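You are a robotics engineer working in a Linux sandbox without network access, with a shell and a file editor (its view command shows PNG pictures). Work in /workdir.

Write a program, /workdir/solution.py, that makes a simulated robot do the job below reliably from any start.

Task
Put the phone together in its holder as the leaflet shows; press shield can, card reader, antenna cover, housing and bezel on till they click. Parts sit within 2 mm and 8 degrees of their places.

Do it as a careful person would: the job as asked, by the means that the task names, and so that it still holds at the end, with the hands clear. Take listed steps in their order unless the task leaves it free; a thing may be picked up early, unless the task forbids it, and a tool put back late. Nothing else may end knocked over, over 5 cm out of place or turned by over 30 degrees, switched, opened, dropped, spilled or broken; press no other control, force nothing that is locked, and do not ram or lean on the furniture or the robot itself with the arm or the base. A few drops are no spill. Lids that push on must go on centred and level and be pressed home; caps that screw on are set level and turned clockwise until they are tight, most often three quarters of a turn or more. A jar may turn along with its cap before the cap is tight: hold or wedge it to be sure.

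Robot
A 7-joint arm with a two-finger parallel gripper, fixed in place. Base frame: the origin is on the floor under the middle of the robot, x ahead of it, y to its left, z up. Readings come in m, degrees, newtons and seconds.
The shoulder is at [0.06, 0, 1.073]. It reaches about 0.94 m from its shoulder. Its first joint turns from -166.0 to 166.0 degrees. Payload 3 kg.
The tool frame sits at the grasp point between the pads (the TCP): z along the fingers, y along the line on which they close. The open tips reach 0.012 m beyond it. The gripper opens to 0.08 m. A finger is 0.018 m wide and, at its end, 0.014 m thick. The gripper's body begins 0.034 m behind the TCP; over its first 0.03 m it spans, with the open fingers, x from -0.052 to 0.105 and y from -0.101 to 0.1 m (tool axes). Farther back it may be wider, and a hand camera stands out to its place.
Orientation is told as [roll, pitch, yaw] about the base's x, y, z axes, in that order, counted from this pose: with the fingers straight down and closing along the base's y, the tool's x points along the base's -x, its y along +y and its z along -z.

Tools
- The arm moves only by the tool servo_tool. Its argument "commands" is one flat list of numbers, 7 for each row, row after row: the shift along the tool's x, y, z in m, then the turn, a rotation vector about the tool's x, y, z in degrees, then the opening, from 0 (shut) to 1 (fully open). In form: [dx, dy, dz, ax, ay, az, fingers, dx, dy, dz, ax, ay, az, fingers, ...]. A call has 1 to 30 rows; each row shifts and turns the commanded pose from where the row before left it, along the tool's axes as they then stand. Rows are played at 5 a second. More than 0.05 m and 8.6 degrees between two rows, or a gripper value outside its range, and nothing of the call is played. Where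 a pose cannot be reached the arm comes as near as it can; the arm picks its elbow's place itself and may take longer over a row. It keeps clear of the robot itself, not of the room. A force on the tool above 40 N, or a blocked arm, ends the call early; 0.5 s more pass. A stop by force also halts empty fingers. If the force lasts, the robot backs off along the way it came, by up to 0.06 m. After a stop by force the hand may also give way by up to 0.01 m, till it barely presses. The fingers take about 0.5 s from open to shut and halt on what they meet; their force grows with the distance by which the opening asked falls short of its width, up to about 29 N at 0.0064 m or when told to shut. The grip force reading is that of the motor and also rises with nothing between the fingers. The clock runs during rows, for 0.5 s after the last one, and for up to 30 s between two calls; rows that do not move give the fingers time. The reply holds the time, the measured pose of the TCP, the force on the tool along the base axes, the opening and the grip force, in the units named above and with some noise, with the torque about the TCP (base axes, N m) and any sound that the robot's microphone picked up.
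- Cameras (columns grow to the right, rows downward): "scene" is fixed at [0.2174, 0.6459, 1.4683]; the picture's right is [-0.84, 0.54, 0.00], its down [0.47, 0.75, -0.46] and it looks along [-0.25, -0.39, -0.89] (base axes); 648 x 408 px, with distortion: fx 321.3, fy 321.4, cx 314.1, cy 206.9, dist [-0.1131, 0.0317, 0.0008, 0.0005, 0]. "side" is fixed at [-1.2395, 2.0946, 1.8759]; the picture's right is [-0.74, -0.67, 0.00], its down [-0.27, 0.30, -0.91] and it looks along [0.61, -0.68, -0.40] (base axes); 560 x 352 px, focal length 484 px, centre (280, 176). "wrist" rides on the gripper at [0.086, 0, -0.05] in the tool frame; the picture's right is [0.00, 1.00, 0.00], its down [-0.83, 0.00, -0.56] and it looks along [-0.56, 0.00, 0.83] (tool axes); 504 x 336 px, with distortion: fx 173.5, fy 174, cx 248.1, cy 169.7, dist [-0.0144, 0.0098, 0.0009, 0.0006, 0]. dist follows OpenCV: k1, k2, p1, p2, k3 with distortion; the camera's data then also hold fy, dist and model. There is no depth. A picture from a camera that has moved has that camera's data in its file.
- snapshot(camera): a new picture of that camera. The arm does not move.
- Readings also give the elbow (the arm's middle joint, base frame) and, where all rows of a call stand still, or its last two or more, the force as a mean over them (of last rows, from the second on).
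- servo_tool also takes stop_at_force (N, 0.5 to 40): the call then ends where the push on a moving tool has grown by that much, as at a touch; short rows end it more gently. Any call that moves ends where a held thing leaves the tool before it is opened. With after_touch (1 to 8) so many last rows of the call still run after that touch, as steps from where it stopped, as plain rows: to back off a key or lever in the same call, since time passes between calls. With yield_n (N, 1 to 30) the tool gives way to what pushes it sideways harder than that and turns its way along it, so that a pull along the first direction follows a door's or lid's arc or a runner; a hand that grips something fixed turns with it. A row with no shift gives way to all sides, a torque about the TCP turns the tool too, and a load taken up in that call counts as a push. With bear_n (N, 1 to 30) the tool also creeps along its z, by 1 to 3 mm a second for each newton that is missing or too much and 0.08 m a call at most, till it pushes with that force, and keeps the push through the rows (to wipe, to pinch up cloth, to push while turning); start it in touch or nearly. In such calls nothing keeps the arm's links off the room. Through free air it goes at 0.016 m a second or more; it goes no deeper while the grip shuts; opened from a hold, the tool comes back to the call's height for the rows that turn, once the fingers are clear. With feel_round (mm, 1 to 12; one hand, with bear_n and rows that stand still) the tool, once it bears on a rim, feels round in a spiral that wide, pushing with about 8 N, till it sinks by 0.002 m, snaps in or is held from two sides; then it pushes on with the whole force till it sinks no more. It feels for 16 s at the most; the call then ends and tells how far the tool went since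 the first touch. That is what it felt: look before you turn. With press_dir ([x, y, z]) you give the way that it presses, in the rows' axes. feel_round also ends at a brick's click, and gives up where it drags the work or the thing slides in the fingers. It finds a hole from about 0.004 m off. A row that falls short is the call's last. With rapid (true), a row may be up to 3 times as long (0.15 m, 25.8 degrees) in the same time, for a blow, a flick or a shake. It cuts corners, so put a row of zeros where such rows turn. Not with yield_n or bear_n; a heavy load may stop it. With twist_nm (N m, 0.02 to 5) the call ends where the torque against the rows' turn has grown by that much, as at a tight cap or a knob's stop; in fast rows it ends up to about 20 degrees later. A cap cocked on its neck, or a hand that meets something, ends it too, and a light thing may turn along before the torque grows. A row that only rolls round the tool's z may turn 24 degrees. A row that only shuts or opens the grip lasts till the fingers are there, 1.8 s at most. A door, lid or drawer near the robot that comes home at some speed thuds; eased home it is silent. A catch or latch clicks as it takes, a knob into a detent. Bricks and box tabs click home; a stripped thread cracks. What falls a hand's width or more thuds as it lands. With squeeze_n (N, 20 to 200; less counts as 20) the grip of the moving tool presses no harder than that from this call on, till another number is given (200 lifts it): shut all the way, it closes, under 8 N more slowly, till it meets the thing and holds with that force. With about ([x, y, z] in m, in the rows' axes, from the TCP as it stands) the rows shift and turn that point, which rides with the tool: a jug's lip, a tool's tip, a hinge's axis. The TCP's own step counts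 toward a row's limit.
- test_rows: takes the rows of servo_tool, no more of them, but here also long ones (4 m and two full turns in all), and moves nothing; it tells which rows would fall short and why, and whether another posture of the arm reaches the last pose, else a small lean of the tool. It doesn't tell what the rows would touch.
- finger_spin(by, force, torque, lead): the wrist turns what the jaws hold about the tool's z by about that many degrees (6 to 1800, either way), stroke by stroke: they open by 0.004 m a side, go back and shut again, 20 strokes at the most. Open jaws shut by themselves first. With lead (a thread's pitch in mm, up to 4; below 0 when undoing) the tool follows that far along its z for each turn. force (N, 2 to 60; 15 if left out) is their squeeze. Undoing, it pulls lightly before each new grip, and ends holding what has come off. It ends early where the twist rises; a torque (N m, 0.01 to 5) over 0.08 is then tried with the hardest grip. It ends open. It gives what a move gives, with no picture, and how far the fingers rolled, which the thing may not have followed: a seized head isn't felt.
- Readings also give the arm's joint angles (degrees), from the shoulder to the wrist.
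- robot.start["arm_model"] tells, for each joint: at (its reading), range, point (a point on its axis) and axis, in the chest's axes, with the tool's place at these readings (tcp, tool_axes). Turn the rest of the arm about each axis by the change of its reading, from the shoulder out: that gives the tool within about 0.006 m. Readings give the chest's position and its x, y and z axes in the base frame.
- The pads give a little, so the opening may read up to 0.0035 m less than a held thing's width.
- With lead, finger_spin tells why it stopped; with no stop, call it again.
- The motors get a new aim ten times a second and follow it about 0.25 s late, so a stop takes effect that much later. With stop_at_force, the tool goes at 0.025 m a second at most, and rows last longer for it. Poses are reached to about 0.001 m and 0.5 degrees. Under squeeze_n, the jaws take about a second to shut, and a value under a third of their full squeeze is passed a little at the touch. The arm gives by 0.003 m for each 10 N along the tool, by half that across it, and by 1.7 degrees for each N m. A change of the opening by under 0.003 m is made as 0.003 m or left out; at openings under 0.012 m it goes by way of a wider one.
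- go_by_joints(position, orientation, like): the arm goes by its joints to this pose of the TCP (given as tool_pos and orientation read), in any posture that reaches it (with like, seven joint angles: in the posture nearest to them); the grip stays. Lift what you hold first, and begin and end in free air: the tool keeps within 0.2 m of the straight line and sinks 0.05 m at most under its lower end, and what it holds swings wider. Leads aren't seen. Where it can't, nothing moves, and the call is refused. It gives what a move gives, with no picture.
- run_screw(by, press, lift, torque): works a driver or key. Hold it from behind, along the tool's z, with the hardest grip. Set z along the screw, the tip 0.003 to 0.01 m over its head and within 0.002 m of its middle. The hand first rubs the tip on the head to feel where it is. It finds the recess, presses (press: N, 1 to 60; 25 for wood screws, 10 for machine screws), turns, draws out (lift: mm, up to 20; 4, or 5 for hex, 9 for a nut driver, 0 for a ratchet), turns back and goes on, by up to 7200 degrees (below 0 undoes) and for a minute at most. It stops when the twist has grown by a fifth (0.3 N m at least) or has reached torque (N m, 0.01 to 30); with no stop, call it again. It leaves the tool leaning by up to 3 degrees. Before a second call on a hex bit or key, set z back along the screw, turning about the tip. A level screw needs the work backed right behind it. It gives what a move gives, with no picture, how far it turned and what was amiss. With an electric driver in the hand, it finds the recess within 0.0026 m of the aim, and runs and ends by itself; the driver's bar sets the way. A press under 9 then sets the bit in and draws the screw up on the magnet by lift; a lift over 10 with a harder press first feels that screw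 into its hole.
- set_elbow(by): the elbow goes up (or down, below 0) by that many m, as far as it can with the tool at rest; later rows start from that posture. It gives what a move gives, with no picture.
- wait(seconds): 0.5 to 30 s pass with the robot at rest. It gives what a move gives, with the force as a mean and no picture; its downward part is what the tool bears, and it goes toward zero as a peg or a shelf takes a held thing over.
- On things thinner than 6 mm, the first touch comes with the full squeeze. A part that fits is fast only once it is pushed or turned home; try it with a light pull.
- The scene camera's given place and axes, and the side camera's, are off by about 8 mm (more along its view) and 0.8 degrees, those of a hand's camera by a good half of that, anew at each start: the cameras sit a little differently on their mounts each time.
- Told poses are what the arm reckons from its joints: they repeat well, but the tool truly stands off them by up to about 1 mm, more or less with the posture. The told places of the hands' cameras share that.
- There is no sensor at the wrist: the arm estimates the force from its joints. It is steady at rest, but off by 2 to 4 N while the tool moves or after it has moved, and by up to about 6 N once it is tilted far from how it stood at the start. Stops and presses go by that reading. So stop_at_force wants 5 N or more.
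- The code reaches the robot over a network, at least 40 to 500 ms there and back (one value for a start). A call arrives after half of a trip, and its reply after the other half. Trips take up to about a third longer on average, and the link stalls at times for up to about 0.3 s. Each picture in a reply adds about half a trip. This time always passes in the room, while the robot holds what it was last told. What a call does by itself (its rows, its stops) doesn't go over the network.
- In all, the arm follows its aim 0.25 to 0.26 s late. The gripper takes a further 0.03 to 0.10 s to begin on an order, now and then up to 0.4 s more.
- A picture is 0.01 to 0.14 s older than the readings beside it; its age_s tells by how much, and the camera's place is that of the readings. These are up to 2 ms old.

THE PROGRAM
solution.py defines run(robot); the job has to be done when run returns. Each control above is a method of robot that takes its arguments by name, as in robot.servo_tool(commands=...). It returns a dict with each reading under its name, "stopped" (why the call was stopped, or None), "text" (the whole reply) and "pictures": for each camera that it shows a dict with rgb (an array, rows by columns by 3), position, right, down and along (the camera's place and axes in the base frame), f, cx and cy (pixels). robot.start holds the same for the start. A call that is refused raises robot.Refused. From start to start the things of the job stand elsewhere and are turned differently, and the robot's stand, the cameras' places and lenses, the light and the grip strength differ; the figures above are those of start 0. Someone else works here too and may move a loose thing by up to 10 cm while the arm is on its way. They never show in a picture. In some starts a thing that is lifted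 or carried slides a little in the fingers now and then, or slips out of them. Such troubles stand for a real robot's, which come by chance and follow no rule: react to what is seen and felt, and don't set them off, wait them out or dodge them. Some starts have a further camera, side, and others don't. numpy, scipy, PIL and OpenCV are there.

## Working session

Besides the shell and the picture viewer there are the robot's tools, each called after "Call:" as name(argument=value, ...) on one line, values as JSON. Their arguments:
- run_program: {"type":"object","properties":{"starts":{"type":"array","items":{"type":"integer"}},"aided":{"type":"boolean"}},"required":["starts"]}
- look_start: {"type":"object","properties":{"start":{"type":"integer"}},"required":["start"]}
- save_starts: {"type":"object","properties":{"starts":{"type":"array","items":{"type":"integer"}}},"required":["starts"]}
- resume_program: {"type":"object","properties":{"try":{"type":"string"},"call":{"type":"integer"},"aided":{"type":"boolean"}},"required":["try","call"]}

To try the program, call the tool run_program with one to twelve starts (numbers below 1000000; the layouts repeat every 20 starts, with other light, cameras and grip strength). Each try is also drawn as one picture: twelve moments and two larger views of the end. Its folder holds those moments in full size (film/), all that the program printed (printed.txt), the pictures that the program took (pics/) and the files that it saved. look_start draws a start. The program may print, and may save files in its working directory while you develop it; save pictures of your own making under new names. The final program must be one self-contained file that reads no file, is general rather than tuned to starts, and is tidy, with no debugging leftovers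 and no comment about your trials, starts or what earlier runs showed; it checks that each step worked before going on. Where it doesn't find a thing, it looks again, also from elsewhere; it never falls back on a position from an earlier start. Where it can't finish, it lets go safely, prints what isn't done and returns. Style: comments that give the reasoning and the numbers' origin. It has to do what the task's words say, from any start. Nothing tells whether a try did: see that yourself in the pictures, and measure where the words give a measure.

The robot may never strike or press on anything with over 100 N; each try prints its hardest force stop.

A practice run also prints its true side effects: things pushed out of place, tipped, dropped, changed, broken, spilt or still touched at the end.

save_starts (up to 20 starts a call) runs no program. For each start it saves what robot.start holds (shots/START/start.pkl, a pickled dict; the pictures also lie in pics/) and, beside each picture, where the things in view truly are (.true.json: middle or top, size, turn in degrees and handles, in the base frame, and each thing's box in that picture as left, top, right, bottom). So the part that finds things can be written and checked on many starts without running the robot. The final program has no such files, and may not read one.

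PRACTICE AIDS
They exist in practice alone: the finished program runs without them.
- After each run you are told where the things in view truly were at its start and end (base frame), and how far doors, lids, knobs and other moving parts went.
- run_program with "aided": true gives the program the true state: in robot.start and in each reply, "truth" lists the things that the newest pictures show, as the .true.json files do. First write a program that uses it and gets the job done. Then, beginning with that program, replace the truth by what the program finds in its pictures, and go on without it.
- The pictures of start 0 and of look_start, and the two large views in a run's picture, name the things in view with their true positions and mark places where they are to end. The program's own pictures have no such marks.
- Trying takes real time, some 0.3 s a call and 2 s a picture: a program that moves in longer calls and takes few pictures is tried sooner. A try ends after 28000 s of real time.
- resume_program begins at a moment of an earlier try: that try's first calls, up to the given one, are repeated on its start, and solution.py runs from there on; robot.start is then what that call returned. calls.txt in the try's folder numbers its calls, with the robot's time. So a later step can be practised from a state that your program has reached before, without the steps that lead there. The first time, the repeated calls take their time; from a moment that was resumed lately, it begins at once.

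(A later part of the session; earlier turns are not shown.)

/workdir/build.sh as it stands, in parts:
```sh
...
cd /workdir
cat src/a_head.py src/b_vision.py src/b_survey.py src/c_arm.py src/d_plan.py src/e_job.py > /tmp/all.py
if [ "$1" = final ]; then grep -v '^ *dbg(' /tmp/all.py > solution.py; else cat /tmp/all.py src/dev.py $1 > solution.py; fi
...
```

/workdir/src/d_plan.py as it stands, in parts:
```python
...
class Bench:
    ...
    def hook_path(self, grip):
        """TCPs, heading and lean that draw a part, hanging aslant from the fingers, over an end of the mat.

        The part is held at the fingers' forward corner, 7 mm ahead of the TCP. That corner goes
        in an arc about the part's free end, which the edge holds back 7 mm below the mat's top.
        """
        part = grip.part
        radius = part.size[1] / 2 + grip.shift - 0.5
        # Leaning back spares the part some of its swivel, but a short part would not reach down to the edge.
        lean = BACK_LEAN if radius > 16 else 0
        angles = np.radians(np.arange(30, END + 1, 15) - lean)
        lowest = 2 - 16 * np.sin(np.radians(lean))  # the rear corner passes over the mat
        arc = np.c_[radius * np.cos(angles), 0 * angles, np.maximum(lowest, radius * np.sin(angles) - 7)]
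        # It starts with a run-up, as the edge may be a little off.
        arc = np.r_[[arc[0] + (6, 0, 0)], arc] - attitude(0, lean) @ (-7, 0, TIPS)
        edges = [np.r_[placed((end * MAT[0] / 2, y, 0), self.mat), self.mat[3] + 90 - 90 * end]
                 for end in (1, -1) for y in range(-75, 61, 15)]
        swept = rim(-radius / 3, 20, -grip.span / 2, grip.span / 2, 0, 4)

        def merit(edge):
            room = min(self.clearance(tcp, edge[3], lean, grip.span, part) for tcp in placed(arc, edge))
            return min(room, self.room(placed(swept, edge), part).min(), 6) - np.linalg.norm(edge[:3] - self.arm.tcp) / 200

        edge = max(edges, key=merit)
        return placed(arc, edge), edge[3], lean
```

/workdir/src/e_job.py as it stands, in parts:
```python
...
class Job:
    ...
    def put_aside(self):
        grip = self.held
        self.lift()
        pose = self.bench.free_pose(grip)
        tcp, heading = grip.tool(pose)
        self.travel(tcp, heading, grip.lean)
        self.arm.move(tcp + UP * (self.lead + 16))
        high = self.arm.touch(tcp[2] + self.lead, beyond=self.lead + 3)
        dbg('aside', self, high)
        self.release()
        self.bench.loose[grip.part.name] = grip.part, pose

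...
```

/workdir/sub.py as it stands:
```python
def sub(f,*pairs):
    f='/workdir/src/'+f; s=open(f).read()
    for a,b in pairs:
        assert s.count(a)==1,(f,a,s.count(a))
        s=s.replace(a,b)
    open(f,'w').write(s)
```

Call:
run_program(starts=[200,201,202,203,204,207,210,211], aided=true)

```text
start 200: the program ran to its end; ended at 1702 s after 904 calls; force stops 0; side effects: none; picture: runs/029_start200/film.png
truly, at the start (base frame, m): main camera middle [0.486, 0.492, 0.751], turned 83.0 degrees; small camera middle [0.343, 0.636, 0.751], turned 165.0 degrees; earpiece middle [0.364, 0.313, 0.75], turned -15.0 degrees; loudspeaker middle [0.414, 0.414, 0.75], turned 158.0 degrees; charging port middle [0.419, 0.547, 0.749], turned 136.0 degrees; haptic motor middle [0.426, 0.482, 0.75], turned -36.0 degrees; main board middle [0.13, 0.536, 0.75], turned 68.0 degrees; pouch battery middle [0.293, 0.619, 0.751], turned -45.0 degrees; shield can middle [0.523, 0.449, 0.749], turned -114.0 degrees; card reader middle [0.297, 0.376, 0.749], turned -121.0 degrees; antenna cover middle [0.199, 0.48, 0.749], turned -57.0 degrees; back housing middle [0.191, 0.636, 0.754], turned -45.0 degrees; camera bezel middle [0.399, 0.356, 0.75], turned 84.0 degrees; phone frame middle [0.322, 0.506, 0.774], turned -45.0 degrees; work tray middle [0.322, 0.506, 0.756], turned -45.0 degrees
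truly, at the end (base frame, m): main camera middle [0.35, 0.357, 0.751], turned -75.0 degrees; small camera middle [0.438, 0.325, 0.751], turned -45.0 degrees; earpiece middle [0.401, 0.294, 0.75], turned 140.0 degrees; charging port middle [0.437, 0.499, 0.749], turned 136.0 degrees; haptic motor middle [0.426, 0.408, 0.75], turned -75.0 degrees; main board middle [0.13, 0.536, 0.75], turned 68.0 degrees; pouch battery middle [0.292, 0.62, 0.751], turned -45.0 degrees; shield can middle [0.526, 0.387, 0.749], turned -47.0 degrees; card reader middle [0.364, 0.402, 0.749], turned 135.0 degrees; antenna cover middle [0.481, 0.431, 0.749], turned -165.0 degrees; back housing middle [0.191, 0.637, 0.754], turned -45.0 degrees; camera bezel middle [0.398, 0.357, 0.75], turned 84.0 degrees; phone frame middle [0.321, 0.506, 0.774], turned -45.0 degrees; work tray middle [0.321, 0.506, 0.756], turned -45.0 degrees; phone leaflet middle [0.456, 0.746, 0.873], turned -38.0 degrees
END 875 s real 1701.0 s sim 905 calls

start 201: the program ran to its end; ended at 1411 s after 722 calls; force stops 0; side effects: none; picture: runs/029_start201/film.png
truly, at the start (base frame, m): main camera middle [0.429, 0.52, 0.751], turned -125.0 degrees; small camera middle [0.361, 0.528, 0.751], turned 106.0 degrees; earpiece middle [0.402, 0.484, 0.75], turned 92.0 degrees; loudspeaker middle [0.203, 0.482, 0.75], turned -54.0 degrees; charging port middle [0.398, 0.593, 0.749], turned 81.0 degrees; haptic motor middle [0.346, 0.564, 0.75], turned 30.0 degrees; main board middle [0.151, 0.525, 0.75], turned 140.0 degrees; pouch battery middle [0.23, 0.694, 0.751], turned -9.0 degrees; shield can middle [0.291, 0.395, 0.749], turned -16.0 degrees; card reader middle [0.302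, 0.483, 0.749], turned 48.0 degrees; antenna cover middle [0.129, 0.597, 0.749], turned -45.0 degrees; back housing middle [0.12, 0.707, 0.754], turned -45.0 degrees; camera bezel middle [0.364, 0.435, 0.75], turned -91.0 degrees; phone frame middle [0.251, 0.576, 0.774], turned -45.0 degrees; work tray middle [0.251, 0.576, 0.756], turned -45.0 degrees
truly, at the end (base frame, m): main camera middle [0.444, 0.479, 0.751], turned -135.0 degrees; small camera middle [0.359, 0.377, 0.751], turned 42.0 degrees; earpiece middle [0.409, 0.446, 0.75], turned 135.0 degrees; loudspeaker middle [0.056, 0.668, 0.75], turned 135.0 degrees; charging port middle [0.39, 0.492, 0.749], turned -15.0 degrees; haptic motor middle [0.346, 0.564, 0.75], turned 30.0 degrees; main board middle [0.116, 0.59, 0.754], turned 175.0 degrees; pouch battery middle [0.23, 0.694, 0.751], turned -9.0 degrees; shield can middle [0.291, 0.395, 0.749], turned -16.0 degrees; card reader middle [0.315, 0.438, 0.749], turned -43.0 degrees; antenna cover middle [0.131, 0.602, 0.749], turned -164.0 degrees; back housing middle [0.101, 0.654, 0.754], turned -47.0 degrees; camera bezel middle [0.364, 0.435, 0.75], turned -91.0 degrees; phone frame middle [0.251, 0.577, 0.774], turned -45.0 degrees; work tray middle [0.251, 0.577, 0.756], turned -45.0 degrees; phone leaflet middle [0.539, 0.719, 0.873], turned -34.0 degrees
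END 750 s real 1410.7 s sim 723 calls

start 202: the program ran to its end; ended at 1704 s after 773 calls; force stops 2, the hardest at 40 N; side effects: none; picture: runs/029_start202/film.png
truly, at the start (base frame, m): main camera middle [0.64, 0.084, 0.751], turned 59.0 degrees; small camera middle [0.646, 0.223, 0.751], turned 108.0 degrees; earpiece middle [0.427, 0.033, 0.75], turned -98.0 degrees; loudspeaker middle [0.435, 0.075, 0.75], turned -139.0 degrees; charging port middle [0.596, 0.113, 0.749], turned 25.0 degrees; haptic motor middle [0.418, 0.122, 0.75], turned -177.0 degrees; main board middle [0.61, 0.357, 0.75], turned -20.0 degrees; pouch battery middle [0.592, 0.263, 0.751], turned 8.0 degrees; shield can middle [0.638, 0.18, 0.749], turned -179.0 degrees; card reader middle [0.553, 0.091, 0.749], turned -172.0 degrees; antenna cover middle [0.519, 0.292, 0.749], turned -153.0 degrees; back housing middle [0.501, 0.363, 0.754], turned 94.0 degrees; camera bezel middle [0.653, 0.036, 0.75], turned -169.0 degrees; phone frame middle [0.535, 0.18, 0.774], turned -90.0 degrees; work tray middle [0.535, 0.18, 0.756], turned -90.0 degrees
truly, at the end (base frame, m): main camera middle [0.64, 0.085, 0.751], turned 59.0 degrees; small camera middle [0.593, -0.028, 0.751], turned 90.0 degrees; earpiece middle [0.552, 0.022, 0.75], turned 150.0 degrees; loudspeaker middle [0.463, -0.019, 0.75], turned 89.0 degrees; charging port middle [0.596, 0.114, 0.749], turned 25.0 degrees; haptic motor middle [0.508, -0.009, 0.75], turned 179.0 degrees; main board middle [0.61, 0.358, 0.75], turned -20.0 degrees; pouch battery middle [0.493, 0.061, 0.751], turned -90.0 degrees; shield can middle [0.638, 0.18, 0.749], turned -179.0 degrees; card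 reader middle [0.55, -0.026, 0.749], turned 0.0 degrees; antenna cover middle [0.519, 0.293, 0.749], turned -153.0 degrees; back housing middle [0.501, 0.364, 0.754], turned 94.0 degrees; camera bezel middle [0.653, 0.037, 0.75], turned -169.0 degrees; phone frame middle [0.535, 0.181, 0.774], turned -90.0 degrees; work tray middle [0.535, 0.181, 0.756], turned -90.0 degrees; phone leaflet middle [0.811, 0.12, 0.873], turned -91.0 degrees
truly, parts that move: postal box front wall turns from 90 (shut) to 0 (open) degrees: -0 at the start, -0 to -0 on the way, -0 at the end
END 886 s real 1702.7 s sim 774 calls

start 203: the program ran to its end; ended at 1104 s after 587 calls; force stops 0; side effects: none; picture: runs/029_start203/film.png
truly, at the start (base frame, m): main camera middle [0.646, -0.065, 0.751], turned 127.0 degrees; small camera middle [0.571, -0.016, 0.751], turned -141.0 degrees; earpiece middle [0.654, 0.083, 0.75], turned -90.0 degrees; loudspeaker middle [0.432, 0.019, 0.75], turned -58.0 degrees; charging port middle [0.542, -0.113, 0.749], turned 88.0 degrees; haptic motor middle [0.64, 0.197, 0.75], turned 14.0 degrees; main board middle [0.509, 0.157, 0.75], turned -54.0 degrees; pouch battery middle [0.595, 0.181, 0.751], turned -90.0 degrees; shield can middle [0.519, 0.013, 0.749], turned 70.0 degrees; card reader middle [0.434, -0.111, 0.749], turned 43.0 degrees; antenna cover middle [0.463, 0.181, 0.749], turned -90.0 degrees; back housing middle [0.535, 0.265, 0.754], turned -90.0 degrees; camera bezel middle [0.447, -0.036, 0.75], turned 77.0 degrees; phone frame middle [0.535, 0.08, 0.774], turned -90.0 degrees; work tray middle [0.535, 0.08, 0.756], turned -90.0 degrees
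truly, at the end (base frame, m): main camera middle [0.632, -0.116, 0.751], turned 127.0 degrees; small camera middle [0.565, -0.02, 0.751], turned -140.0 degrees; earpiece middle [0.601, 0.002, 0.755], turned -85.0 degrees; loudspeaker middle [0.487, -0.118, 0.75], turned 89.0 degrees; charging port middle [0.547, -0.126, 0.749], turned 180.0 degrees; main board middle [0.516, -0.063, 0.75], turned -180.0 degrees; pouch battery middle [0.595, 0.181, 0.751], turned -90.0 degrees; shield can middle [0.519, 0.013, 0.749], turned 70.0 degrees; card reader middle [0.434, -0.111, 0.749], turned 43.0 degrees; antenna cover middle [0.588, -0.017, 0.749], turned -79.0 degrees; back housing middle [0.535, 0.265, 0.754], turned -90.0 degrees; camera bezel middle [0.598, -0.116, 0.75], turned -90.0 degrees; phone frame middle [0.535, 0.08, 0.774], turned -90.0 degrees; work tray middle [0.535, 0.08, 0.756], turned -90.0 degrees; phone leaflet middle [0.818, -0.045, 0.873], turned -80.0 degrees
END 632 s real 1103.8 s sim 588 calls

start 204: the program ran to its end; ended at 1702 s after 793 calls; force stops 0; side effects: ph speaker is still touched; picture: runs/029_start204/film.png
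truly, at the start (base frame, m): main camera middle [0.421, 0.401, 0.751], turned -43.0 degrees; small camera middle [0.496, 0.629, 0.751], turned 108.0 degrees; earpiece middle [0.6, 0.464, 0.75], turned -51.0 degrees; loudspeaker middle [0.561, 0.567, 0.75], turned -141.0 degrees; haptic motor middle [0.57, 0.448, 0.75], turned -78.0 degrees; main board middle [0.316, 0.521, 0.75], turned 34.0 degrees; pouch battery middle [0.427, 0.591, 0.751], turned 134.0 degrees; shield can middle [0.499, 0.433, 0.749], turned -72.0 degrees; card reader middle [0.532, 0.332, 0.749], turned -60.0 degrees; antenna cover middle [0.26, 0.555, 0.749], turned -150.0 degrees; back housing middle [0.332, 0.636, 0.754], turned -45.0 degrees; camera bezel middle [0.589, 0.535, 0.75], turned -103.0 degrees; phone frame middle [0.463, 0.506, 0.774], turned -45.0 degrees; work tray middle [0.463, 0.506, 0.756], turned -45.0 degrees
truly, at the end (base frame, m): small camera middle [0.496, 0.629, 0.751], turned 108.0 degrees; earpiece middle [0.6, 0.464, 0.75], turned -51.0 degrees; loudspeaker middle [0.555, 0.463, 0.814], turned 161.0 degrees; charging port middle [0.589, 0.28, 0.742], turned 51.0 degrees; haptic motor middle [0.608, 0.32, 0.749], turned -144.0 degrees; main board middle [0.586, 0.37, 0.75], turned -165.0 degrees; pouch battery middle [0.643, 0.427, 0.751], turned -44.0 degrees; shield can middle [0.499, 0.433, 0.749], turned -71.0 degrees; card reader middle [0.554, 0.311, 0.749], turned 38.0 degrees; antenna cover middle [0.259, 0.554, 0.749], turned -151.0 degrees; back housing middle [0.382, 0.635, 0.754], turned -45.0 degrees; camera bezel middle [0.471, 0.371, 0.75], turned -44.0 degrees; phone frame middle [0.463, 0.506, 0.774], turned -45.0 degrees; work tray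 middle [0.463, 0.506, 0.756], turned -45.0 degrees; phone leaflet middle [0.692, 0.722, 0.873], turned -47.0 degrees
END 1023 s real 1701.4 s sim 794 calls

start 207: the program ran to its end; ended at 1706 s after 787 calls; force stops 0; side effects: none; picture: runs/029_start207/film.png
truly, at the start (base frame, m): main camera middle [0.481, 0.464, 0.751], turned -8.0 degrees; small camera middle [0.361, 0.511, 0.751], turned -116.0 degrees; earpiece middle [0.281, 0.594, 0.75], turned 47.0 degrees; loudspeaker middle [0.594, 0.587, 0.75], turned -125.0 degrees; charging port middle [0.632, 0.566, 0.749], turned -13.0 degrees; haptic motor middle [0.527, 0.628, 0.75], turned -155.0 degrees; main board middle [0.346, 0.672, 0.75], turned -45.0 degrees; pouch battery middle [0.388, 0.713, 0.751], turned 149.0 degrees; shield can middle [0.458, 0.54, 0.749], turned -114.0 degrees; card reader middle [0.559, 0.547, 0.749], turned -23.0 degrees; antenna cover middle [0.322, 0.558, 0.749], turned 151.0 degrees; back housing middle [0.297, 0.742, 0.754], turned -45.0 degrees; camera bezel middle [0.568, 0.466, 0.75], turned 57.0 degrees
truly, at the end (base frame, m): 
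END 890 s real 1705.6 s sim 788 calls

start 210: the program ran to its end; ended at 1480 s after 818 calls; force stops 1, the hardest at 40 N; side effects: none; picture: runs/029_start210/film.png
truly, at the start (base frame, m): main camera middle [0.47, 0.443, 0.751], turned 161.0 degrees; small camera middle [0.429, 0.414, 0.751], turned -145.0 degrees; earpiece middle [0.45, 0.349, 0.75], turned -142.0 degrees; loudspeaker middle [0.464, 0.298, 0.75], turned 63.0 degrees; charging port middle [0.327, 0.583, 0.749], turned 142.0 degrees; haptic motor middle [0.434, 0.479, 0.75], turned 179.0 degrees; main board middle [0.24, 0.496, 0.75], turned -45.0 degrees; pouch battery middle [0.293, 0.549, 0.751], turned -45.0 degrees; shield can middle [0.404, 0.371, 0.749], turned -9.0 degrees; card reader middle [0.493, 0.409, 0.749], turned -118.0 degrees; antenna cover middle [0.197, 0.436, 0.749], turned -78.0 degrees; back housing middle [0.191, 0.566, 0.754], turned -45.0 degrees; camera bezel middle [0.387, 0.301, 0.75], turned 56.0 degrees
truly, at the end (base frame, m): main camera middle [0.435, 0.258, 0.751], turned -45.0 degrees; earpiece middle [0.456, 0.349, 0.75], turned 15.0 degrees; loudspeaker middle [0.465, 0.301, 0.75], turned 65.0 degrees; charging port middle [0.326, 0.583, 0.749], turned 142.0 degrees; haptic motor middle [0.362, 0.253, 0.75], turned -105.0 degrees; main board middle [0.239, 0.496, 0.75], turned -45.0 degrees; pouch battery middle [0.292, 0.549, 0.751], turned -45.0 degrees; shield can middle [0.515, 0.306, 0.749], turned 129.0 degrees; card reader middle [0.403, 0.225, 0.749], turned 45.0 degrees; antenna cover middle [0.487, 0.277, 0.749], turned 159.0 degrees; back housing middle [0.188, 0.664, 0.752], turned 40.0 degrees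; camera bezel middle [0.387, 0.301, 0.75], turned 56.0 degrees; phone frame middle [0.321, 0.435, 0.774], turned -45.0 degrees; work tray middle [0.321, 0.435, 0.756], turned -45.0 degrees; phone leaflet middle [0.5, 0.642, 0.873], turned -53.0 degrees
END 767 s real 1479.9 s sim 819 calls

start 211: the program ran to its end; ended at 1703 s after 753 calls; force stops 0; side effects: phone kit is still touched; ph port is still touched; picture: runs/029_start211/film.png
truly, at the start (base frame, m): main camera middle [0.59, 0.455, 0.751], turned -111.0 degrees; small camera middle [0.672, 0.521, 0.751], turned -62.0 degrees; earpiece middle [0.527, 0.426, 0.75], turned -103.0 degrees; loudspeaker middle [0.569, 0.407, 0.75], turned -139.0 degrees; charging port middle [0.556, 0.466, 0.749], turned 128.0 degrees; haptic motor middle [0.677, 0.485, 0.75], turned 47.0 degrees; main board middle [0.303, 0.592, 0.75], turned 98.0 degrees; pouch battery middle [0.472, 0.643, 0.751], turned 132.0 degrees; shield can middle [0.522, 0.354, 0.749], turned 13.0 degrees; card reader middle [0.614, 0.578, 0.749], turned 89.0 degrees; antenna cover middle [0.427, 0.581, 0.749], turned 103.0 degrees; back housing middle [0.368, 0.672, 0.754], turned -45.0 degrees; camera bezel middle [0.65, 0.418, 0.75], turned -114.0 degrees
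truly, at the end (base frame, m): main camera middle [0.589, 0.456, 0.751], turned -111.0 degrees; small camera middle [0.699, 0.437, 0.751], turned 16.0 degrees; earpiece middle [0.59, 0.341, 0.75], turned 135.0 degrees; loudspeaker middle [0.596, 0.4, 0.75], turned -135.0 degrees; charging port middle [0.552, 0.427, 0.754], turned -45.0 degrees; haptic motor middle [0.664, 0.472, 0.75], turned 135.0 degrees; main board middle [0.615, 0.51, 0.75], turned 135.0 degrees; pouch battery middle [0.471, 0.643, 0.751], turned 132.0 degrees; shield can middle [0.542, 0.375, 0.749], turned 164.0 degrees; card reader middle [0.62, 0.556, 0.749], turned 35.0 degrees; antenna cover middle [0.427, 0.582, 0.749], turned 103.0 degrees; back housing middle [0.367, 0.672, 0.754], turned -45.0 degrees; camera bezel middle [0.649, 0.418, 0.75], turned -114.0 degrees; phone frame middle [0.498, 0.541, 0.774], turned -45.0 degrees; work tray middle [0.498, 0.541, 0.756], turned -45.0 degrees; phone leaflet middle [0.774, 0.674, 0.873], turned -37.0 degrees
END 822 s real 1702.7 s sim 754 calls
```

```bash
cd /workdir; grep "FLIP\|NOT SEEN\|^trouble\|STOP\|Error" runs/029_*/log.txt | sed 's/runs.029_start//; s/.log.txt:/ /' | sort -k2,4 -s | cut -c1-170
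```

```text
200     if STATE['clock'] > STATE.get('cap', 4000): raise RuntimeError('dev time cap')
202     if STATE['clock'] > STATE.get('cap', 4000): raise RuntimeError('dev time cap')
204     if STATE['clock'] > STATE.get('cap', 4000): raise RuntimeError('dev time cap')
207     if STATE['clock'] > STATE.get('cap', 4000): raise RuntimeError('dev time cap')
211     if STATE['clock'] > STATE.get('cap', 4000): raise RuntimeError('dev time cap')
202    STOP ['out of reach, approached as far as the arm can: row 1 (row 1: joint 6 at its end (1 is at the shoulder); short by 0.013 m and 0.0 degrees)'] [-18.6, 32.8, 1
200    STOP ['stopped in row 5: the held thing left the tool; the commanded pose is now the measured one'] [64.3, 40.2, -20.2, 113.0, -13.7, 30.6, 105.6] [0.0, -19.9, -45
202    STOP ['stopped in row 27: the force on the tool passed its limit at 40 N (the readings are from after the stop); the commanded pose is now the measured one'] [62.5
202    STOP ['stopped in row 18: the force on the tool passed its limit at 40 N (the readings are from after the stop); the commanded pose is now the measured one'] [26.8
204    STOP ['stopped in row 6: the held thing left the tool; the commanded pose is now the measured one'] [65.9, 42.9, -30.8, 111.0, 0.8, 29.4, 86.7] [0.1, -20.0, -44.9]
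204    STOP ['stopped in row 8: the held thing left the tool; the commanded pose is now the measured one'] [58.2, 36.2, -23.1, 117.8, -14.9, 26.9, 97.1] [0.0, -20.2, -44.
204    STOP ['stopped in row 2: the held thing left the tool; the commanded pose is now the measured one'] [26.6, 26.9, 11.4, 127.0, -13.0, 15.4, 3.0] [-0.1, -11.6, 45.5]
204    STOP ['stopped in row 1: the held thing left the tool; the commanded pose is now the measured one'] [36.6, 36.7, -5.8, 116.7, 7.6, 27.2, 69.9] [-0.2, 0.1, -44.7]
204    STOP ['stopped in row 3: the held thing left the tool; the commanded pose is now the measured one'] [41.7, 42.1, -10.3, 106.4, 12.9, 32.7, 67.7] [0.0, 0.1, -44.6]
204    STOP ['stopped in row 2: the held thing left the tool; the commanded pose is now the measured one'] [54.0, 44.8, 18.5, 104.4, -23.5, 34.6, -48.2] [0.0, 0.2, 135.3]
207    STOP ['stopped in row 2: the held thing left the tool; the commanded pose is now the measured one'] [48.6, 44.9, -8.2, 101.8, 10.2, 33.9, 79.1] [0.1, -0.1, -44.8]
210    STOP ['stopped in row 4: the held thing left the tool; the commanded pose is now the measured one'] [53.6, 20.3, -16.5, 139.8, -51.9, 3.4, 75.2] [-0.3, -20.3, 15.3
210    STOP ['stopped in row 5: the held thing left the tool; the commanded pose is now the measured one'] [67.2, 35.0, -27.3, 127.1, -12.3, 21.3, 100.9] [0.0, -19.7, -45
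210    STOP ['stopped in row 17: the force on the tool passed its limit at 40 N (the readings are from after the stop); the commanded pose is now the measured one'] [87.1
210    STOP ['stopped in row 1: the held thing left the tool; the commanded pose is now the measured one'] [46.4, 29.4, -10.2, 134.0, 16.8, 17.7, 66.5] [0.0, 0.1, -45.1]
210    STOP ['stopped in row 7: the held thing left the tool; the commanded pose is now the measured one'] [88.9, 36.8, -44.4, 134.0, 14.7, 20.5, 81.7] [0.0, -19.8, -45.2
210    STOP ['stopped in row 19: the held thing left the tool; the commanded pose is now the measured one'] [42.9, 32.8, 24.5, 119.6, 16.3, 24.3, -86.5] [-0.1, -20.7, 135
200 FLIP antenna cover flat end 120 0->180 ok [ -1.4 -10.1]
200 FLIP antenna cover flat end 135 180->0 ok [-0.5  1. ]
201 FLIP antenna cover flat end 120 0->180 ok [-0.8 -8.3]
210 FLIP antenna cover flat end 120 0->180 ok [-0.2 -7.9]
210 FLIP antenna cover flat end 135 180->14 LOST stopped in row 7: the held thing left the tool; the commanded pose is now the measured one
204 FLIP back housing flat end 120 0->0 ok [-0.1 38.5]
204 FLIP back housing flat end 120 0->0 ok [-0.4 25.8]
210 FLIP back housing flat end 120 0->4 LOST stopped in row 19: the held thing left the tool; the commanded pose is now the measured one
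203 FLIP camera bezel flat end 135 0->180 ok [-0.1 -2.7]
203 FLIP camera bezel flat end 120 180->0 ok [1.  3.8]
204 FLIP camera bezel flat end 120 0->180 ok [ 0.8 -3.5]
204 FLIP camera bezel flat end 120 180->0 ok [ 0.1 -4.2]
207 FLIP camera bezel flat end 120 0->180 ok [ 0.9 -5.1]
200 FLIP card reader flat end 120 0->180 ok [-0.7 -2.3]
200 FLIP card reader flat end 135 180->0 ok [-0.7 -0.9]
201 FLIP card reader flat end 135 0->180 ok [-0.1  1.3]
201 FLIP card reader flat end 120 180->0 ok [-0.9 -2.2]
202 FLIP card reader flat end 120 0->180 ok [ 0.  -1.2]
202 FLIP card reader flat end 120 180->0 ok [-1.  -0.2]
204 FLIP card reader flat end 135 0->180 ok [-0.3  0.5]
204 FLIP card reader flat end 135 180->0 ok [-0.3  1.9]
210 FLIP card reader flat end 135 0->180 ok [-0.4  2.1]
210 FLIP card reader flat end 120 180->0 ok [ 0.3 -1.5]
201 FLIP charging port flat end 120 0->180 ok [ 0.9 -1. ]
201 FLIP charging port flat end 120 180->0 ok [ 0.2 -2.3]
203 FLIP charging port flat end 120 0->180 ok [-0.4 -2.4]
203 FLIP charging port flat end 135 180->0 ok [ 0.6 -0.4]
204 FLIP charging port flat end 135 0->16 LOST stopped in row 2: the held thing left the tool; the commanded pose is now the measured one
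204 FLIP charging port flat end 120 0->0 LOST stopped in row 1: the held thing left the tool; the commanded pose is now the measured one
207 FLIP charging port flat end 120 0->180 ok [-0.1 -1.7]
207 FLIP charging port flat end 135 180->0 ok [0.1 1.5]
211 FLIP charging port flat end 120 0->180 ok [ 0.7 -3.8]
200 FLIP earpiece flat end 120 0->145 ok [0.  2.2]
200 FLIP earpiece flat end 135 145->0 ok [0.8 0.1]
201 FLIP earpiece flat end 120 0->180 ok [-0.2 -1.9]
201 FLIP earpiece flat end 120 180->0 ok [-0.2 -1.9]
202 FLIP earpiece flat end 135 0->180 ok [-1.3  0.2]
202 FLIP earpiece flat end 120 180->0 ok [ 2.3 -1.9]
207 FLIP earpiece flat end 120 0->180 ok [ 0.4 -1.8]
207 FLIP earpiece flat end 135 180->180 ok [ 0.2 -7.4]
210 FLIP earpiece flat end 135 0->180 ok [-0.3  0.4]
210 FLIP earpiece flat end 120 180->180 LOST stopped in row 4: the held thing left the tool; the commanded pose is now the measured one
210 FLIP earpiece flat end 120 180->0 ok [ 0.2 -1.8]
211 FLIP earpiece flat end 120 0->180 ok [0.8 1.1]
211 FLIP earpiece flat end 135 180->0 ok [0.1 1.8]
200 FLIP haptic motor flat end 120 0->180 ok [ 0.3 -4.1]
200 FLIP haptic motor flat end 135 180->0 ok [ 0.1 -0.9]
202 FLIP haptic motor flat end 120 0->180 ok [-0.6 -2.6]
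202 FLIP haptic motor flat end 120 180->0 ok [-0.6 -0.6]
204 FLIP haptic motor flat end 135 0->90 LOST stopped in row 3: the held thing left the tool; the commanded pose is now the measured one
210 FLIP haptic motor flat end 120 0->180 ok [ 0.1 -2.4]
210 FLIP haptic motor flat end 135 180->0 ok [-0.4 -0.5]
211 FLIP haptic motor flat end 135 0->180 ok [0.8 0.2]
211 FLIP haptic motor flat end 135 180->0 ok [0.8 0.2]
200 FLIP loudspeaker flat end 120 0->150 ok [-0.6 -0.3]
200 FLIP loudspeaker flat end 135 150->0 ok [-0.2  1. ]
201 FLIP loudspeaker flat end 135 0->180 ok [-0.4 -2.9]
201 FLIP loudspeaker flat end 135 180->0 ok [-1.8 -4.3]
202 FLIP loudspeaker flat end 135 0->180 ok [-0.2 -1. ]
202 FLIP loudspeaker flat end 120 180->0 ok [-0.2 -2. ]
203 FLIP loudspeaker flat end 120 0->180 ok [-0.8 -3.1]
203 FLIP loudspeaker flat end 120 180->0 ok [0.7 3.1]
211 FLIP loudspeaker flat end 135 0->180 ok [-1.7 -0.4]
211 FLIP loudspeaker flat end 135 180->0 ok [-1.  -1.1]
203 FLIP main board flat end 135 0->180 ok [-0.6  0.9]
203 FLIP main board flat end 135 180->0 ok [-0.1  0.1]
204 FLIP main board flat end 135 0->180 LOST stopped in row 6: the held thing left the tool; the commanded pose is now the measured one
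204 FLIP main board flat end 120 180->0 ok [ 1.  -0.7]
207 FLIP main board flat end 120 0->180 ok [ 0.6 -9.4]
207 FLIP main board flat end 120 180->0 ok [ 0.  -8.2]
211 FLIP main board flat end 120 0->180 ok [-1.5 -7. ]
211 FLIP main board flat end 135 180->0 ok [-0.9 -2. ]
200 FLIP main camera flat end 120 0->90 ok [-0.8  0.5]
200 FLIP main camera side end 120 90->180 ok [ 0.6 -8.5]
200 FLIP main camera flat end 135 180->0 ok [-0.2 -0.3]
201 FLIP main camera flat end 120 0->180 ok [-1.3 -2.5]
201 FLIP main camera flat end 120 180->0 ok [ 0.2 -1. ]
204 FLIP main camera flat end 120 0->180 ok [-0.5 -9.2]
204 FLIP main camera flat end 135 180->180 LOST stopped in row 2: the held thing left the tool; the commanded pose is now the measured one
207 FLIP main camera flat end 120 0->180 LOST stopped in row 2: the held thing left the tool; the commanded pose is now the measured one
210 FLIP main camera flat end 120 0->180 ok [ 0.5 -6.1]
210 FLIP main camera flat end 120 180->0 ok [ 0.1 -0.3]
202 FLIP pouch battery flat end 120 0->180 ok [0.1 0.3]
202 FLIP pouch battery flat end 135 180->0 ok [0.1 0.3]
204 FLIP pouch battery flat end 120 0->180 LOST stopped in row 8: the held thing left the tool; the commanded pose is now the measured one
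204 FLIP pouch battery flat end 135 180->0 ok [-0.1  1.6]
200 FLIP shield can flat end 135 0->180 ok [ 0.5 -2.5]
200 FLIP shield can flat end 120 180->0 LOST stopped in row 5: the held thing left the tool; the commanded pose is now the measured one
207 FLIP shield can flat end 120 0->180 ok [-0.7 -1.2]
207 FLIP shield can flat end 135 180->0 ok [ 1.2 -1.2]
210 FLIP shield can flat end 135 0->180 ok [-0.5 -3.5]
210 FLIP shield can flat end 120 180->74 LOST stopped in row 5: the held thing left the tool; the commanded pose is now the measured one
211 FLIP shield can flat end 120 0->180 ok [ 1.6 -0.9]
211 FLIP shield can flat end 135 180->0 ok [1.3 0.1]
200 FLIP small camera flat end 120 0->90 ok [ 0.4 -0.6]
200 FLIP small camera side end 120 90->180 ok [ 0.1 -7.6]
200 FLIP small camera flat end 135 180->180 ok [ -0.4 -16.9]
200 FLIP small camera flat end 120 180->0 ok [-0.3 -1.4]
201 FLIP small camera flat end 120 0->90 ok [0.1 0.4]
201 FLIP small camera side end 135 90->0 ok [1.5 7.5]
202 FLIP small camera flat end 135 0->0 ok [0.2 9.7]
202 FLIP small camera flat end 120 0->180 ok [ 0.1 -2.3]
202 FLIP small camera flat end 135 180->90 ok [1.1 3.7]
202 FLIP small camera side end 120 90->180 ok [-0.8 -8.2]
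202 FLIP small camera flat end 135 180->0 ok [ 0.1 -3.3]
207 FLIP small camera flat end 135 0->90 ok [0.5 0.2]
207 FLIP small camera side end 135 90->180 ok [ 0.3 -6.8]
207 FLIP small camera flat end 120 180->90 ok [0.5 3. ]
207 FLIP small camera side end 135 90->180 ok [ 0.2 -8.1]
207 FLIP small camera flat end 120 180->0 ok [-0.2  0.9]
210 FLIP small camera flat end 120 0->0 LOST stopped in row 1: the held thing left the tool; the commanded pose is now the measured one
211 FLIP small camera flat end 135 0->90 ok [0.5 2.4]
211 FLIP small camera side end 135 90->0 ok [0.3 7.2]
200 RuntimeError: dev time cap
202 RuntimeError: dev time cap
204 RuntimeError: dev time cap
207 RuntimeError: dev time cap
211 RuntimeError: dev time cap
201 trouble a finger met something beside it
201 trouble a finger met something beside it
201 trouble a finger met something beside it
203 trouble a finger met something beside it
203 trouble a finger met something beside it
203 trouble a finger met something beside it
210 trouble a finger met something beside it
202 trouble the arm fell short
203 trouble the fingers are empty
203 trouble the fingers are empty
207 trouble the fingers are empty
211 trouble the fingers are empty
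```

```bash
cd /workdir; for s in 201 203 207 211; do echo == $s; grep -B5 -A1 "^trouble" runs/029_start$s/log.txt | cut -c1-175; done
```

```text
== 201
 252 113 p30 aside -31.8
FLIP antenna cover flat end 120 0->180 ok [-0.8 -8.3]
 266 125 p34 inspect antenna cover over [18. 48.] like 1.10 at [-103.  -67.    0.] true at [-103.  -67.   -1.] t180
 276 128 p34 feel -0.1 3.9
 289 135 p34 pick ANTENNA COVER like 1.10 t90 s21 l36 g4 -10 [ 0.1  0.2 -0.7] -90 t180 floor 13.5 [-0.5  0.3]
trouble a finger met something beside it
 305 145 p36 pick MAIN BOARD like 1.50 t180 s0 l0 g4 None [-0.3  0.7 -0.7] -90 t0 floor -0.1 [-0.2 -0.1]
 310 149 p36 grip w 49.1 lead 0.7 [-0.2  0.9]
 319 154 p36 aside 13.1
 335 165 p38 feel 8.1 14.3
 345 171 p38 pick MAIN BOARD like 1.42 t90 s0 l0 g4 None [ 4.1 -1.2 -4.8] 2 t0 floor 5.7 [ 0.2 -0.5]
trouble a finger met something beside it
 365 181 p40 pick MAIN CAMERA like 2.06 t90 s4 l36 g4 -10 [-0.1  0.6 -0.7] 0 t0 floor -0.6 [-0.1 -0.2]
--
 764 394 p60 grip w 10.4 lead 0.8 [-0.7  0.2]
 764 394 p60 turned w 10.4
 780 401 p60 aside -6.1
FLIP small camera side end 135 90->0 ok [1.5 7.5]
 810 419 p64 pick BACK HOUSING like 1.35 t90 s55 l36 g4 -10 [ 0.7  0.2 -0.7] 0 t0 floor 3.1 [ 0.2 -0.1]
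trouble a finger met something beside it
 826 429 p66 pick LOUDSPEAKER like 1.78 t0 s4.5 l0 g4 None [-0.1 -0.3 -0.7] -90 t0 floor 0.0 [-0.1  0.5]
== 203
 101  59 p26 survey missing [] low [('shield can', 0.71), ('small camera', 0.62)] ('small camera', '[-73.5 146.   -0.1] 36 t0')
 146  69 p28 pick HAPTIC MOTOR like 2.04 t0 s0 l12 g4 None [-0.3  0.3 -0.1] 0 t0 floor -0.1 [-0.3  0.6]
 150  73 p28 grip w 17.1 lead 0.1 [ 0.1 -0.4]
 164  80 p28 aside -0.1
 189  95 p30 pick HAPTIC MOTOR like 1.95 t90 s6 l36 g4 -10 [-0.2  0.6 -0.1] 1 t0 floor 5.5 [0.2 0.4]
trouble a finger met something beside it
 206 105 p32 pick LOUDSPEAKER like 1.76 t0 s0 l0 g4 None [-0.1 -0.2 -0.1] 89 t0 floor 0.1 [-0.2 -0.1]
--
FLIP loudspeaker flat end 120 180->0 ok [0.7 3.1]
 390 211 p42 pick EARPIECE like 2.65 t15 s-5 l0 g4 None [ 0.3 -0.4 -0.1] -90 t0 floor -0.0 [-0.3  0.2]
 395 215 p42 grip w 15.0 lead 1.0 [ 0.2 -0.3]
 404 221 p42 aside 6.9
 425 234 p44 pick EARPIECE like 1.89 t90 s5 l36 g4 -10 [0.3 0.3 4.9] -90 t0 floor 7.3 [-0.1  0.4]
trouble a finger met something beside it
 442 244 p46 pick ANTENNA COVER like 1.71 t0 s0 l0 g4 None [ 0.1 -0.2 -0.1] -90 t0 floor -0.2 [-0.1 -0.2]
 446 248 p46 grip w 47.3 lead 0.4 [-0.2 -0.2]
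 455 253 p46 aside 6.8
 469 264 p48 feel 6.9 10.9
 480 269 p48 pick ANTENNA COVER like 0.92 t90 s0 l0 g4 None [-1.   2.8 -7. ] 6 t23 floor 0.0 [0.6 0.9]
 486 273 p48 grip w 0.0 lead 0.8 [-0.  -0.4]
trouble the fingers are empty
 503 283 p50 pick CAMERA BEZEL like 1.99 t90 s13.5 l36 g4 -10 [ 0.   0.4 -0.1] -90 t0 floor -0.2 [-0.1  0.3]
--
 602 334 p54 grip w 18.9 lead 1.1 [-0.2  0. ]
 628 347 p54 turned w 19.2
 654 355 p54 aside -35.2
FLIP camera bezel flat end 120 180->0 ok [1.  3.8]
 678 373 p58 pick SMALL CAMERA like 1.73 t270 s2.5 l36 g4 -10 [ 0.   0.  -0.1] 0 t0 floor 3.3 [0.4 0.1]
trouble a finger met something beside it
 697 383 p60 pick MAIN CAMERA like 1.99 t90 s-3.5 l0 g4 None [ 32.8 -42.3  -0.1] 0 t0 floor -0.0 [-0.1  0.1]
 702 387 p60 grip w 0.3 lead 0.3 [ 0.2 -0.2]
trouble the fingers are empty
 718 397 p62 pick CHARGING PORT like 1.56 t90 s6 l36 g4 -10 [ 1.  -0.2 -0.1] 0 t0 floor -0.2 [-0.1 -0.8]
== 207
FLIP earpiece flat end 135 180->180 ok [ 0.2 -7.4]
1534 717 p92 inspect earpiece over [10. 16.] like 2.98 at [107. -25.   0.] true at [108. -25.  -0.] t180
1543 720 p92 feel -0.6 5.4
1564 727 p92 pick EARPIECE like 2.98 t90 s5 l36 g4 -10 [-0.1  0.5 -0.5] 89 t180 floor -0.3 [0.4 0.1]
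1570 731 p92 grip w 0.0 lead 3.5 [ 1.1 -0.5]
trouble the fingers are empty
1596 743 p94 pick CAMERA BEZEL like 2.00 t90 s13.5 l36 g4 -10 [-0.3 -0.5 -0.5] 89 t0 floor -0.4 [ 0.1 -0.6]
== 211
1207 536 p70 turned w 17.8
1233 544 p70 aside -27.1
FLIP shield can flat end 135 180->0 ok [1.3 0.1]
1267 562 p74 pick CARD READER like 2.07 t150 s0 l-12 g4 None [ 0.9  0.5 -0.9] -0 t0 floor -0.0 [0.6 0.3]
1273 566 p74 grip w 0.0 lead 0.4 [-0.3 -0. ]
trouble the fingers are empty
1297 578 p76 pick HAPTIC MOTOR like 1.56 t90 s6 l36 g4 -10 [-0.5 -1.  -0.9] -0 t0 floor -0.3 [0.3 0.4]
```

```bash
cd /workdir; grep -B4 -A2 "40 N\|fell short" runs/029_start202/log.txt runs/029_start210/log.txt -h | cut -c1-330; grep -h -i -A3 "pick back housing" runs/029_start204/log.txt runs/029_start210/log.txt runs/029_start201/log.txt| cut -c1-200
```

```text
FLIP small camera side end 120 90->180 ok [-0.8 -8.2]
 701 325 p53 inspect small camera over [11. 11.] like 1.88 at [217.  56.   0.] true at [218.  56.  -1.] t180
 713 328 p53 feel -0.1 7.9
   STOP ['out of reach, approached as far as the arm can: row 1 (row 1: joint 6 at its end (1 is at the shoulder); short by 0.013 m and 0.0 degrees)'] [-18.6, 32.8, 13.3, 145.4, 0.9, -32.8, -192.0] [-0.3, 35.8, -178.7]
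trouble the arm fell short
 741 341 p56 inspect small camera over [11. 11.] like 1.97 at [217.  56.   0.] true at [218.  56.  -1.] t180
 756 344 p56 feel -0.9 7.1
--
 859 397 p60 aside -0.9
 891 410 p62 pick LOUDSPEAKER like 1.93 t90 s7 l36 g4 -10 [-0.7  0.7 -1. ] -90 t0 floor -0.4 [0.2 0.4]
 897 414 p62 grip w 17.1 lead 0.6 [-0.4  0.2]
 932 429 p62 turned w 17.1
   STOP ['stopped in row 27: the force on the tool passed its limit at 40 N (the readings are from after the stop); the commanded pose is now the measured one'] [62.5, 34.9, -45.4, 150.2, 24.8, 12.6, 86.7] [0.0, -20.2, -90.3]
 954 436 p62 aside -20.9
FLIP loudspeaker flat end 135 0->180 ok [-0.2 -1. ]
--
1615 731 p92 feel -0.2 5.8
1634 737 p92 pick EARPIECE like 3.01 t90 s5 l36 g4 -10 [ 0.  -1.3 -1. ] -90 t180 floor 0.3 [-0.4 -0.3]
1640 741 p92 grip w 9.1 lead 1.5 [-0.2  0.2]
1662 753 p92 turned w 9.1
   STOP ['stopped in row 18: the force on the tool passed its limit at 40 N (the readings are from after the stop); the commanded pose is now the measured one'] [26.8, 32.2, -29.8, 134.4, -85.9, -4.3, 119.3] [-0.2, -20.3, -29.4]
1682 759 p92 aside -16.1
FLIP earpiece flat end 120 180->0 ok [ 2.3 -1.9]
--
 778 429 p63 aside -0.0
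 800 442 p65 pick CARD READER like 1.87 t90 s5.5 l36 g4 -10 [-0.1  0.8 -0.3] 0 t0 floor 0.0 [ 0.4 -0.1]
 805 446 p65 grip w 15.1 lead 0.3 [ 0.1 -0.1]
 824 459 p65 turned w 15.1
   STOP ['stopped in row 17: the force on the tool passed its limit at 40 N (the readings are from after the stop); the commanded pose is now the measured one'] [87.1, 29.7, -41.3, 152.2, -5.4, 6.2, 99.5] [0.0, -19.7, -44.7]
 840 465 p65 aside -17.1
FLIP card reader flat end 135 0->180 ok [-0.4  2.1]
 761 341 p55 pick BACK HOUSING like 2.18 t90 s55 l36 g4 -10 [-0.3  0.3  0.4] -0 t0 floor -0.9 [-0.2 -0.2]
 767 345 p55 grip w 59.4 lead 9.6 [-0.2 -0.3]
 809 358 p55 turned w 59.2
 853 369 p55 aside -64.0
--
 872 383 p58 pick BACK HOUSING like 1.94 t90 s0 l0 g4 None [1.2 1.2 0.4] -1 t0 floor 0.2 [-0.4  0.6]
 877 387 p58 grip w 59.6 lead 0.9 [0.4 0.1]
 887 391 p58 aside 0.5
 909 403 p60 pick BACK HOUSING like 2.19 t90 s55 l36 g4 -10 [ 0.4 -1.7  0.4] 0 t0 floor -0.8 [0.5 0.1]
 915 407 p60 grip w 59.4 lead 9.7 [-0.5  0.6]
 956 420 p60 turned w 59.4
 999 431 p60 aside -64.7
--
1409 780 p99 pick BACK HOUSING like 2.36 t90 s55 l36 g4 -10 [ 1.3  1.  -0.3] -0 t0 floor 0.0 [0.5 0.6]
1414 784 p99 grip w 59.4 lead 9.3 [-0.  -0.2]
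   STOP ['stopped in row 19: the held thing left the tool; the commanded pose is now the measured one'] [42.9, 32.8, 24.5, 119.6, 16.3, 24.3, -86.5] [-0.1, -20.7, 135.1]
FLIP back housing flat end 120 0->4 LOST stopped in row 19: the held thing left the tool; the commanded pose is now the measured one
--
 810 419 p64 pick BACK HOUSING like 1.35 t90 s55 l36 g4 -10 [ 0.7  0.2 -0.7] 0 t0 floor 3.1 [ 0.2 -0.1]
trouble a finger met something beside it
 826 429 p66 pick LOUDSPEAKER like 1.78 t0 s4.5 l0 g4 None [-0.1 -0.3 -0.7] -90 t0 floor 0.0 [-0.1  0.5]
 832 433 p66 grip w 19.0 lead 0.6 [0.5 0. ]
```

```bash
cd /workdir; python - <<'E'
from sub import sub
sub('d_plan.py',('np.arange(30, END + 1, 15)','np.arange(30, 121, 15)'))
sub('e_job.py',('beyond=self.lead + 3)','beyond=self.lead)'))
E
./build.sh
```

```text
1562 solution.py
```

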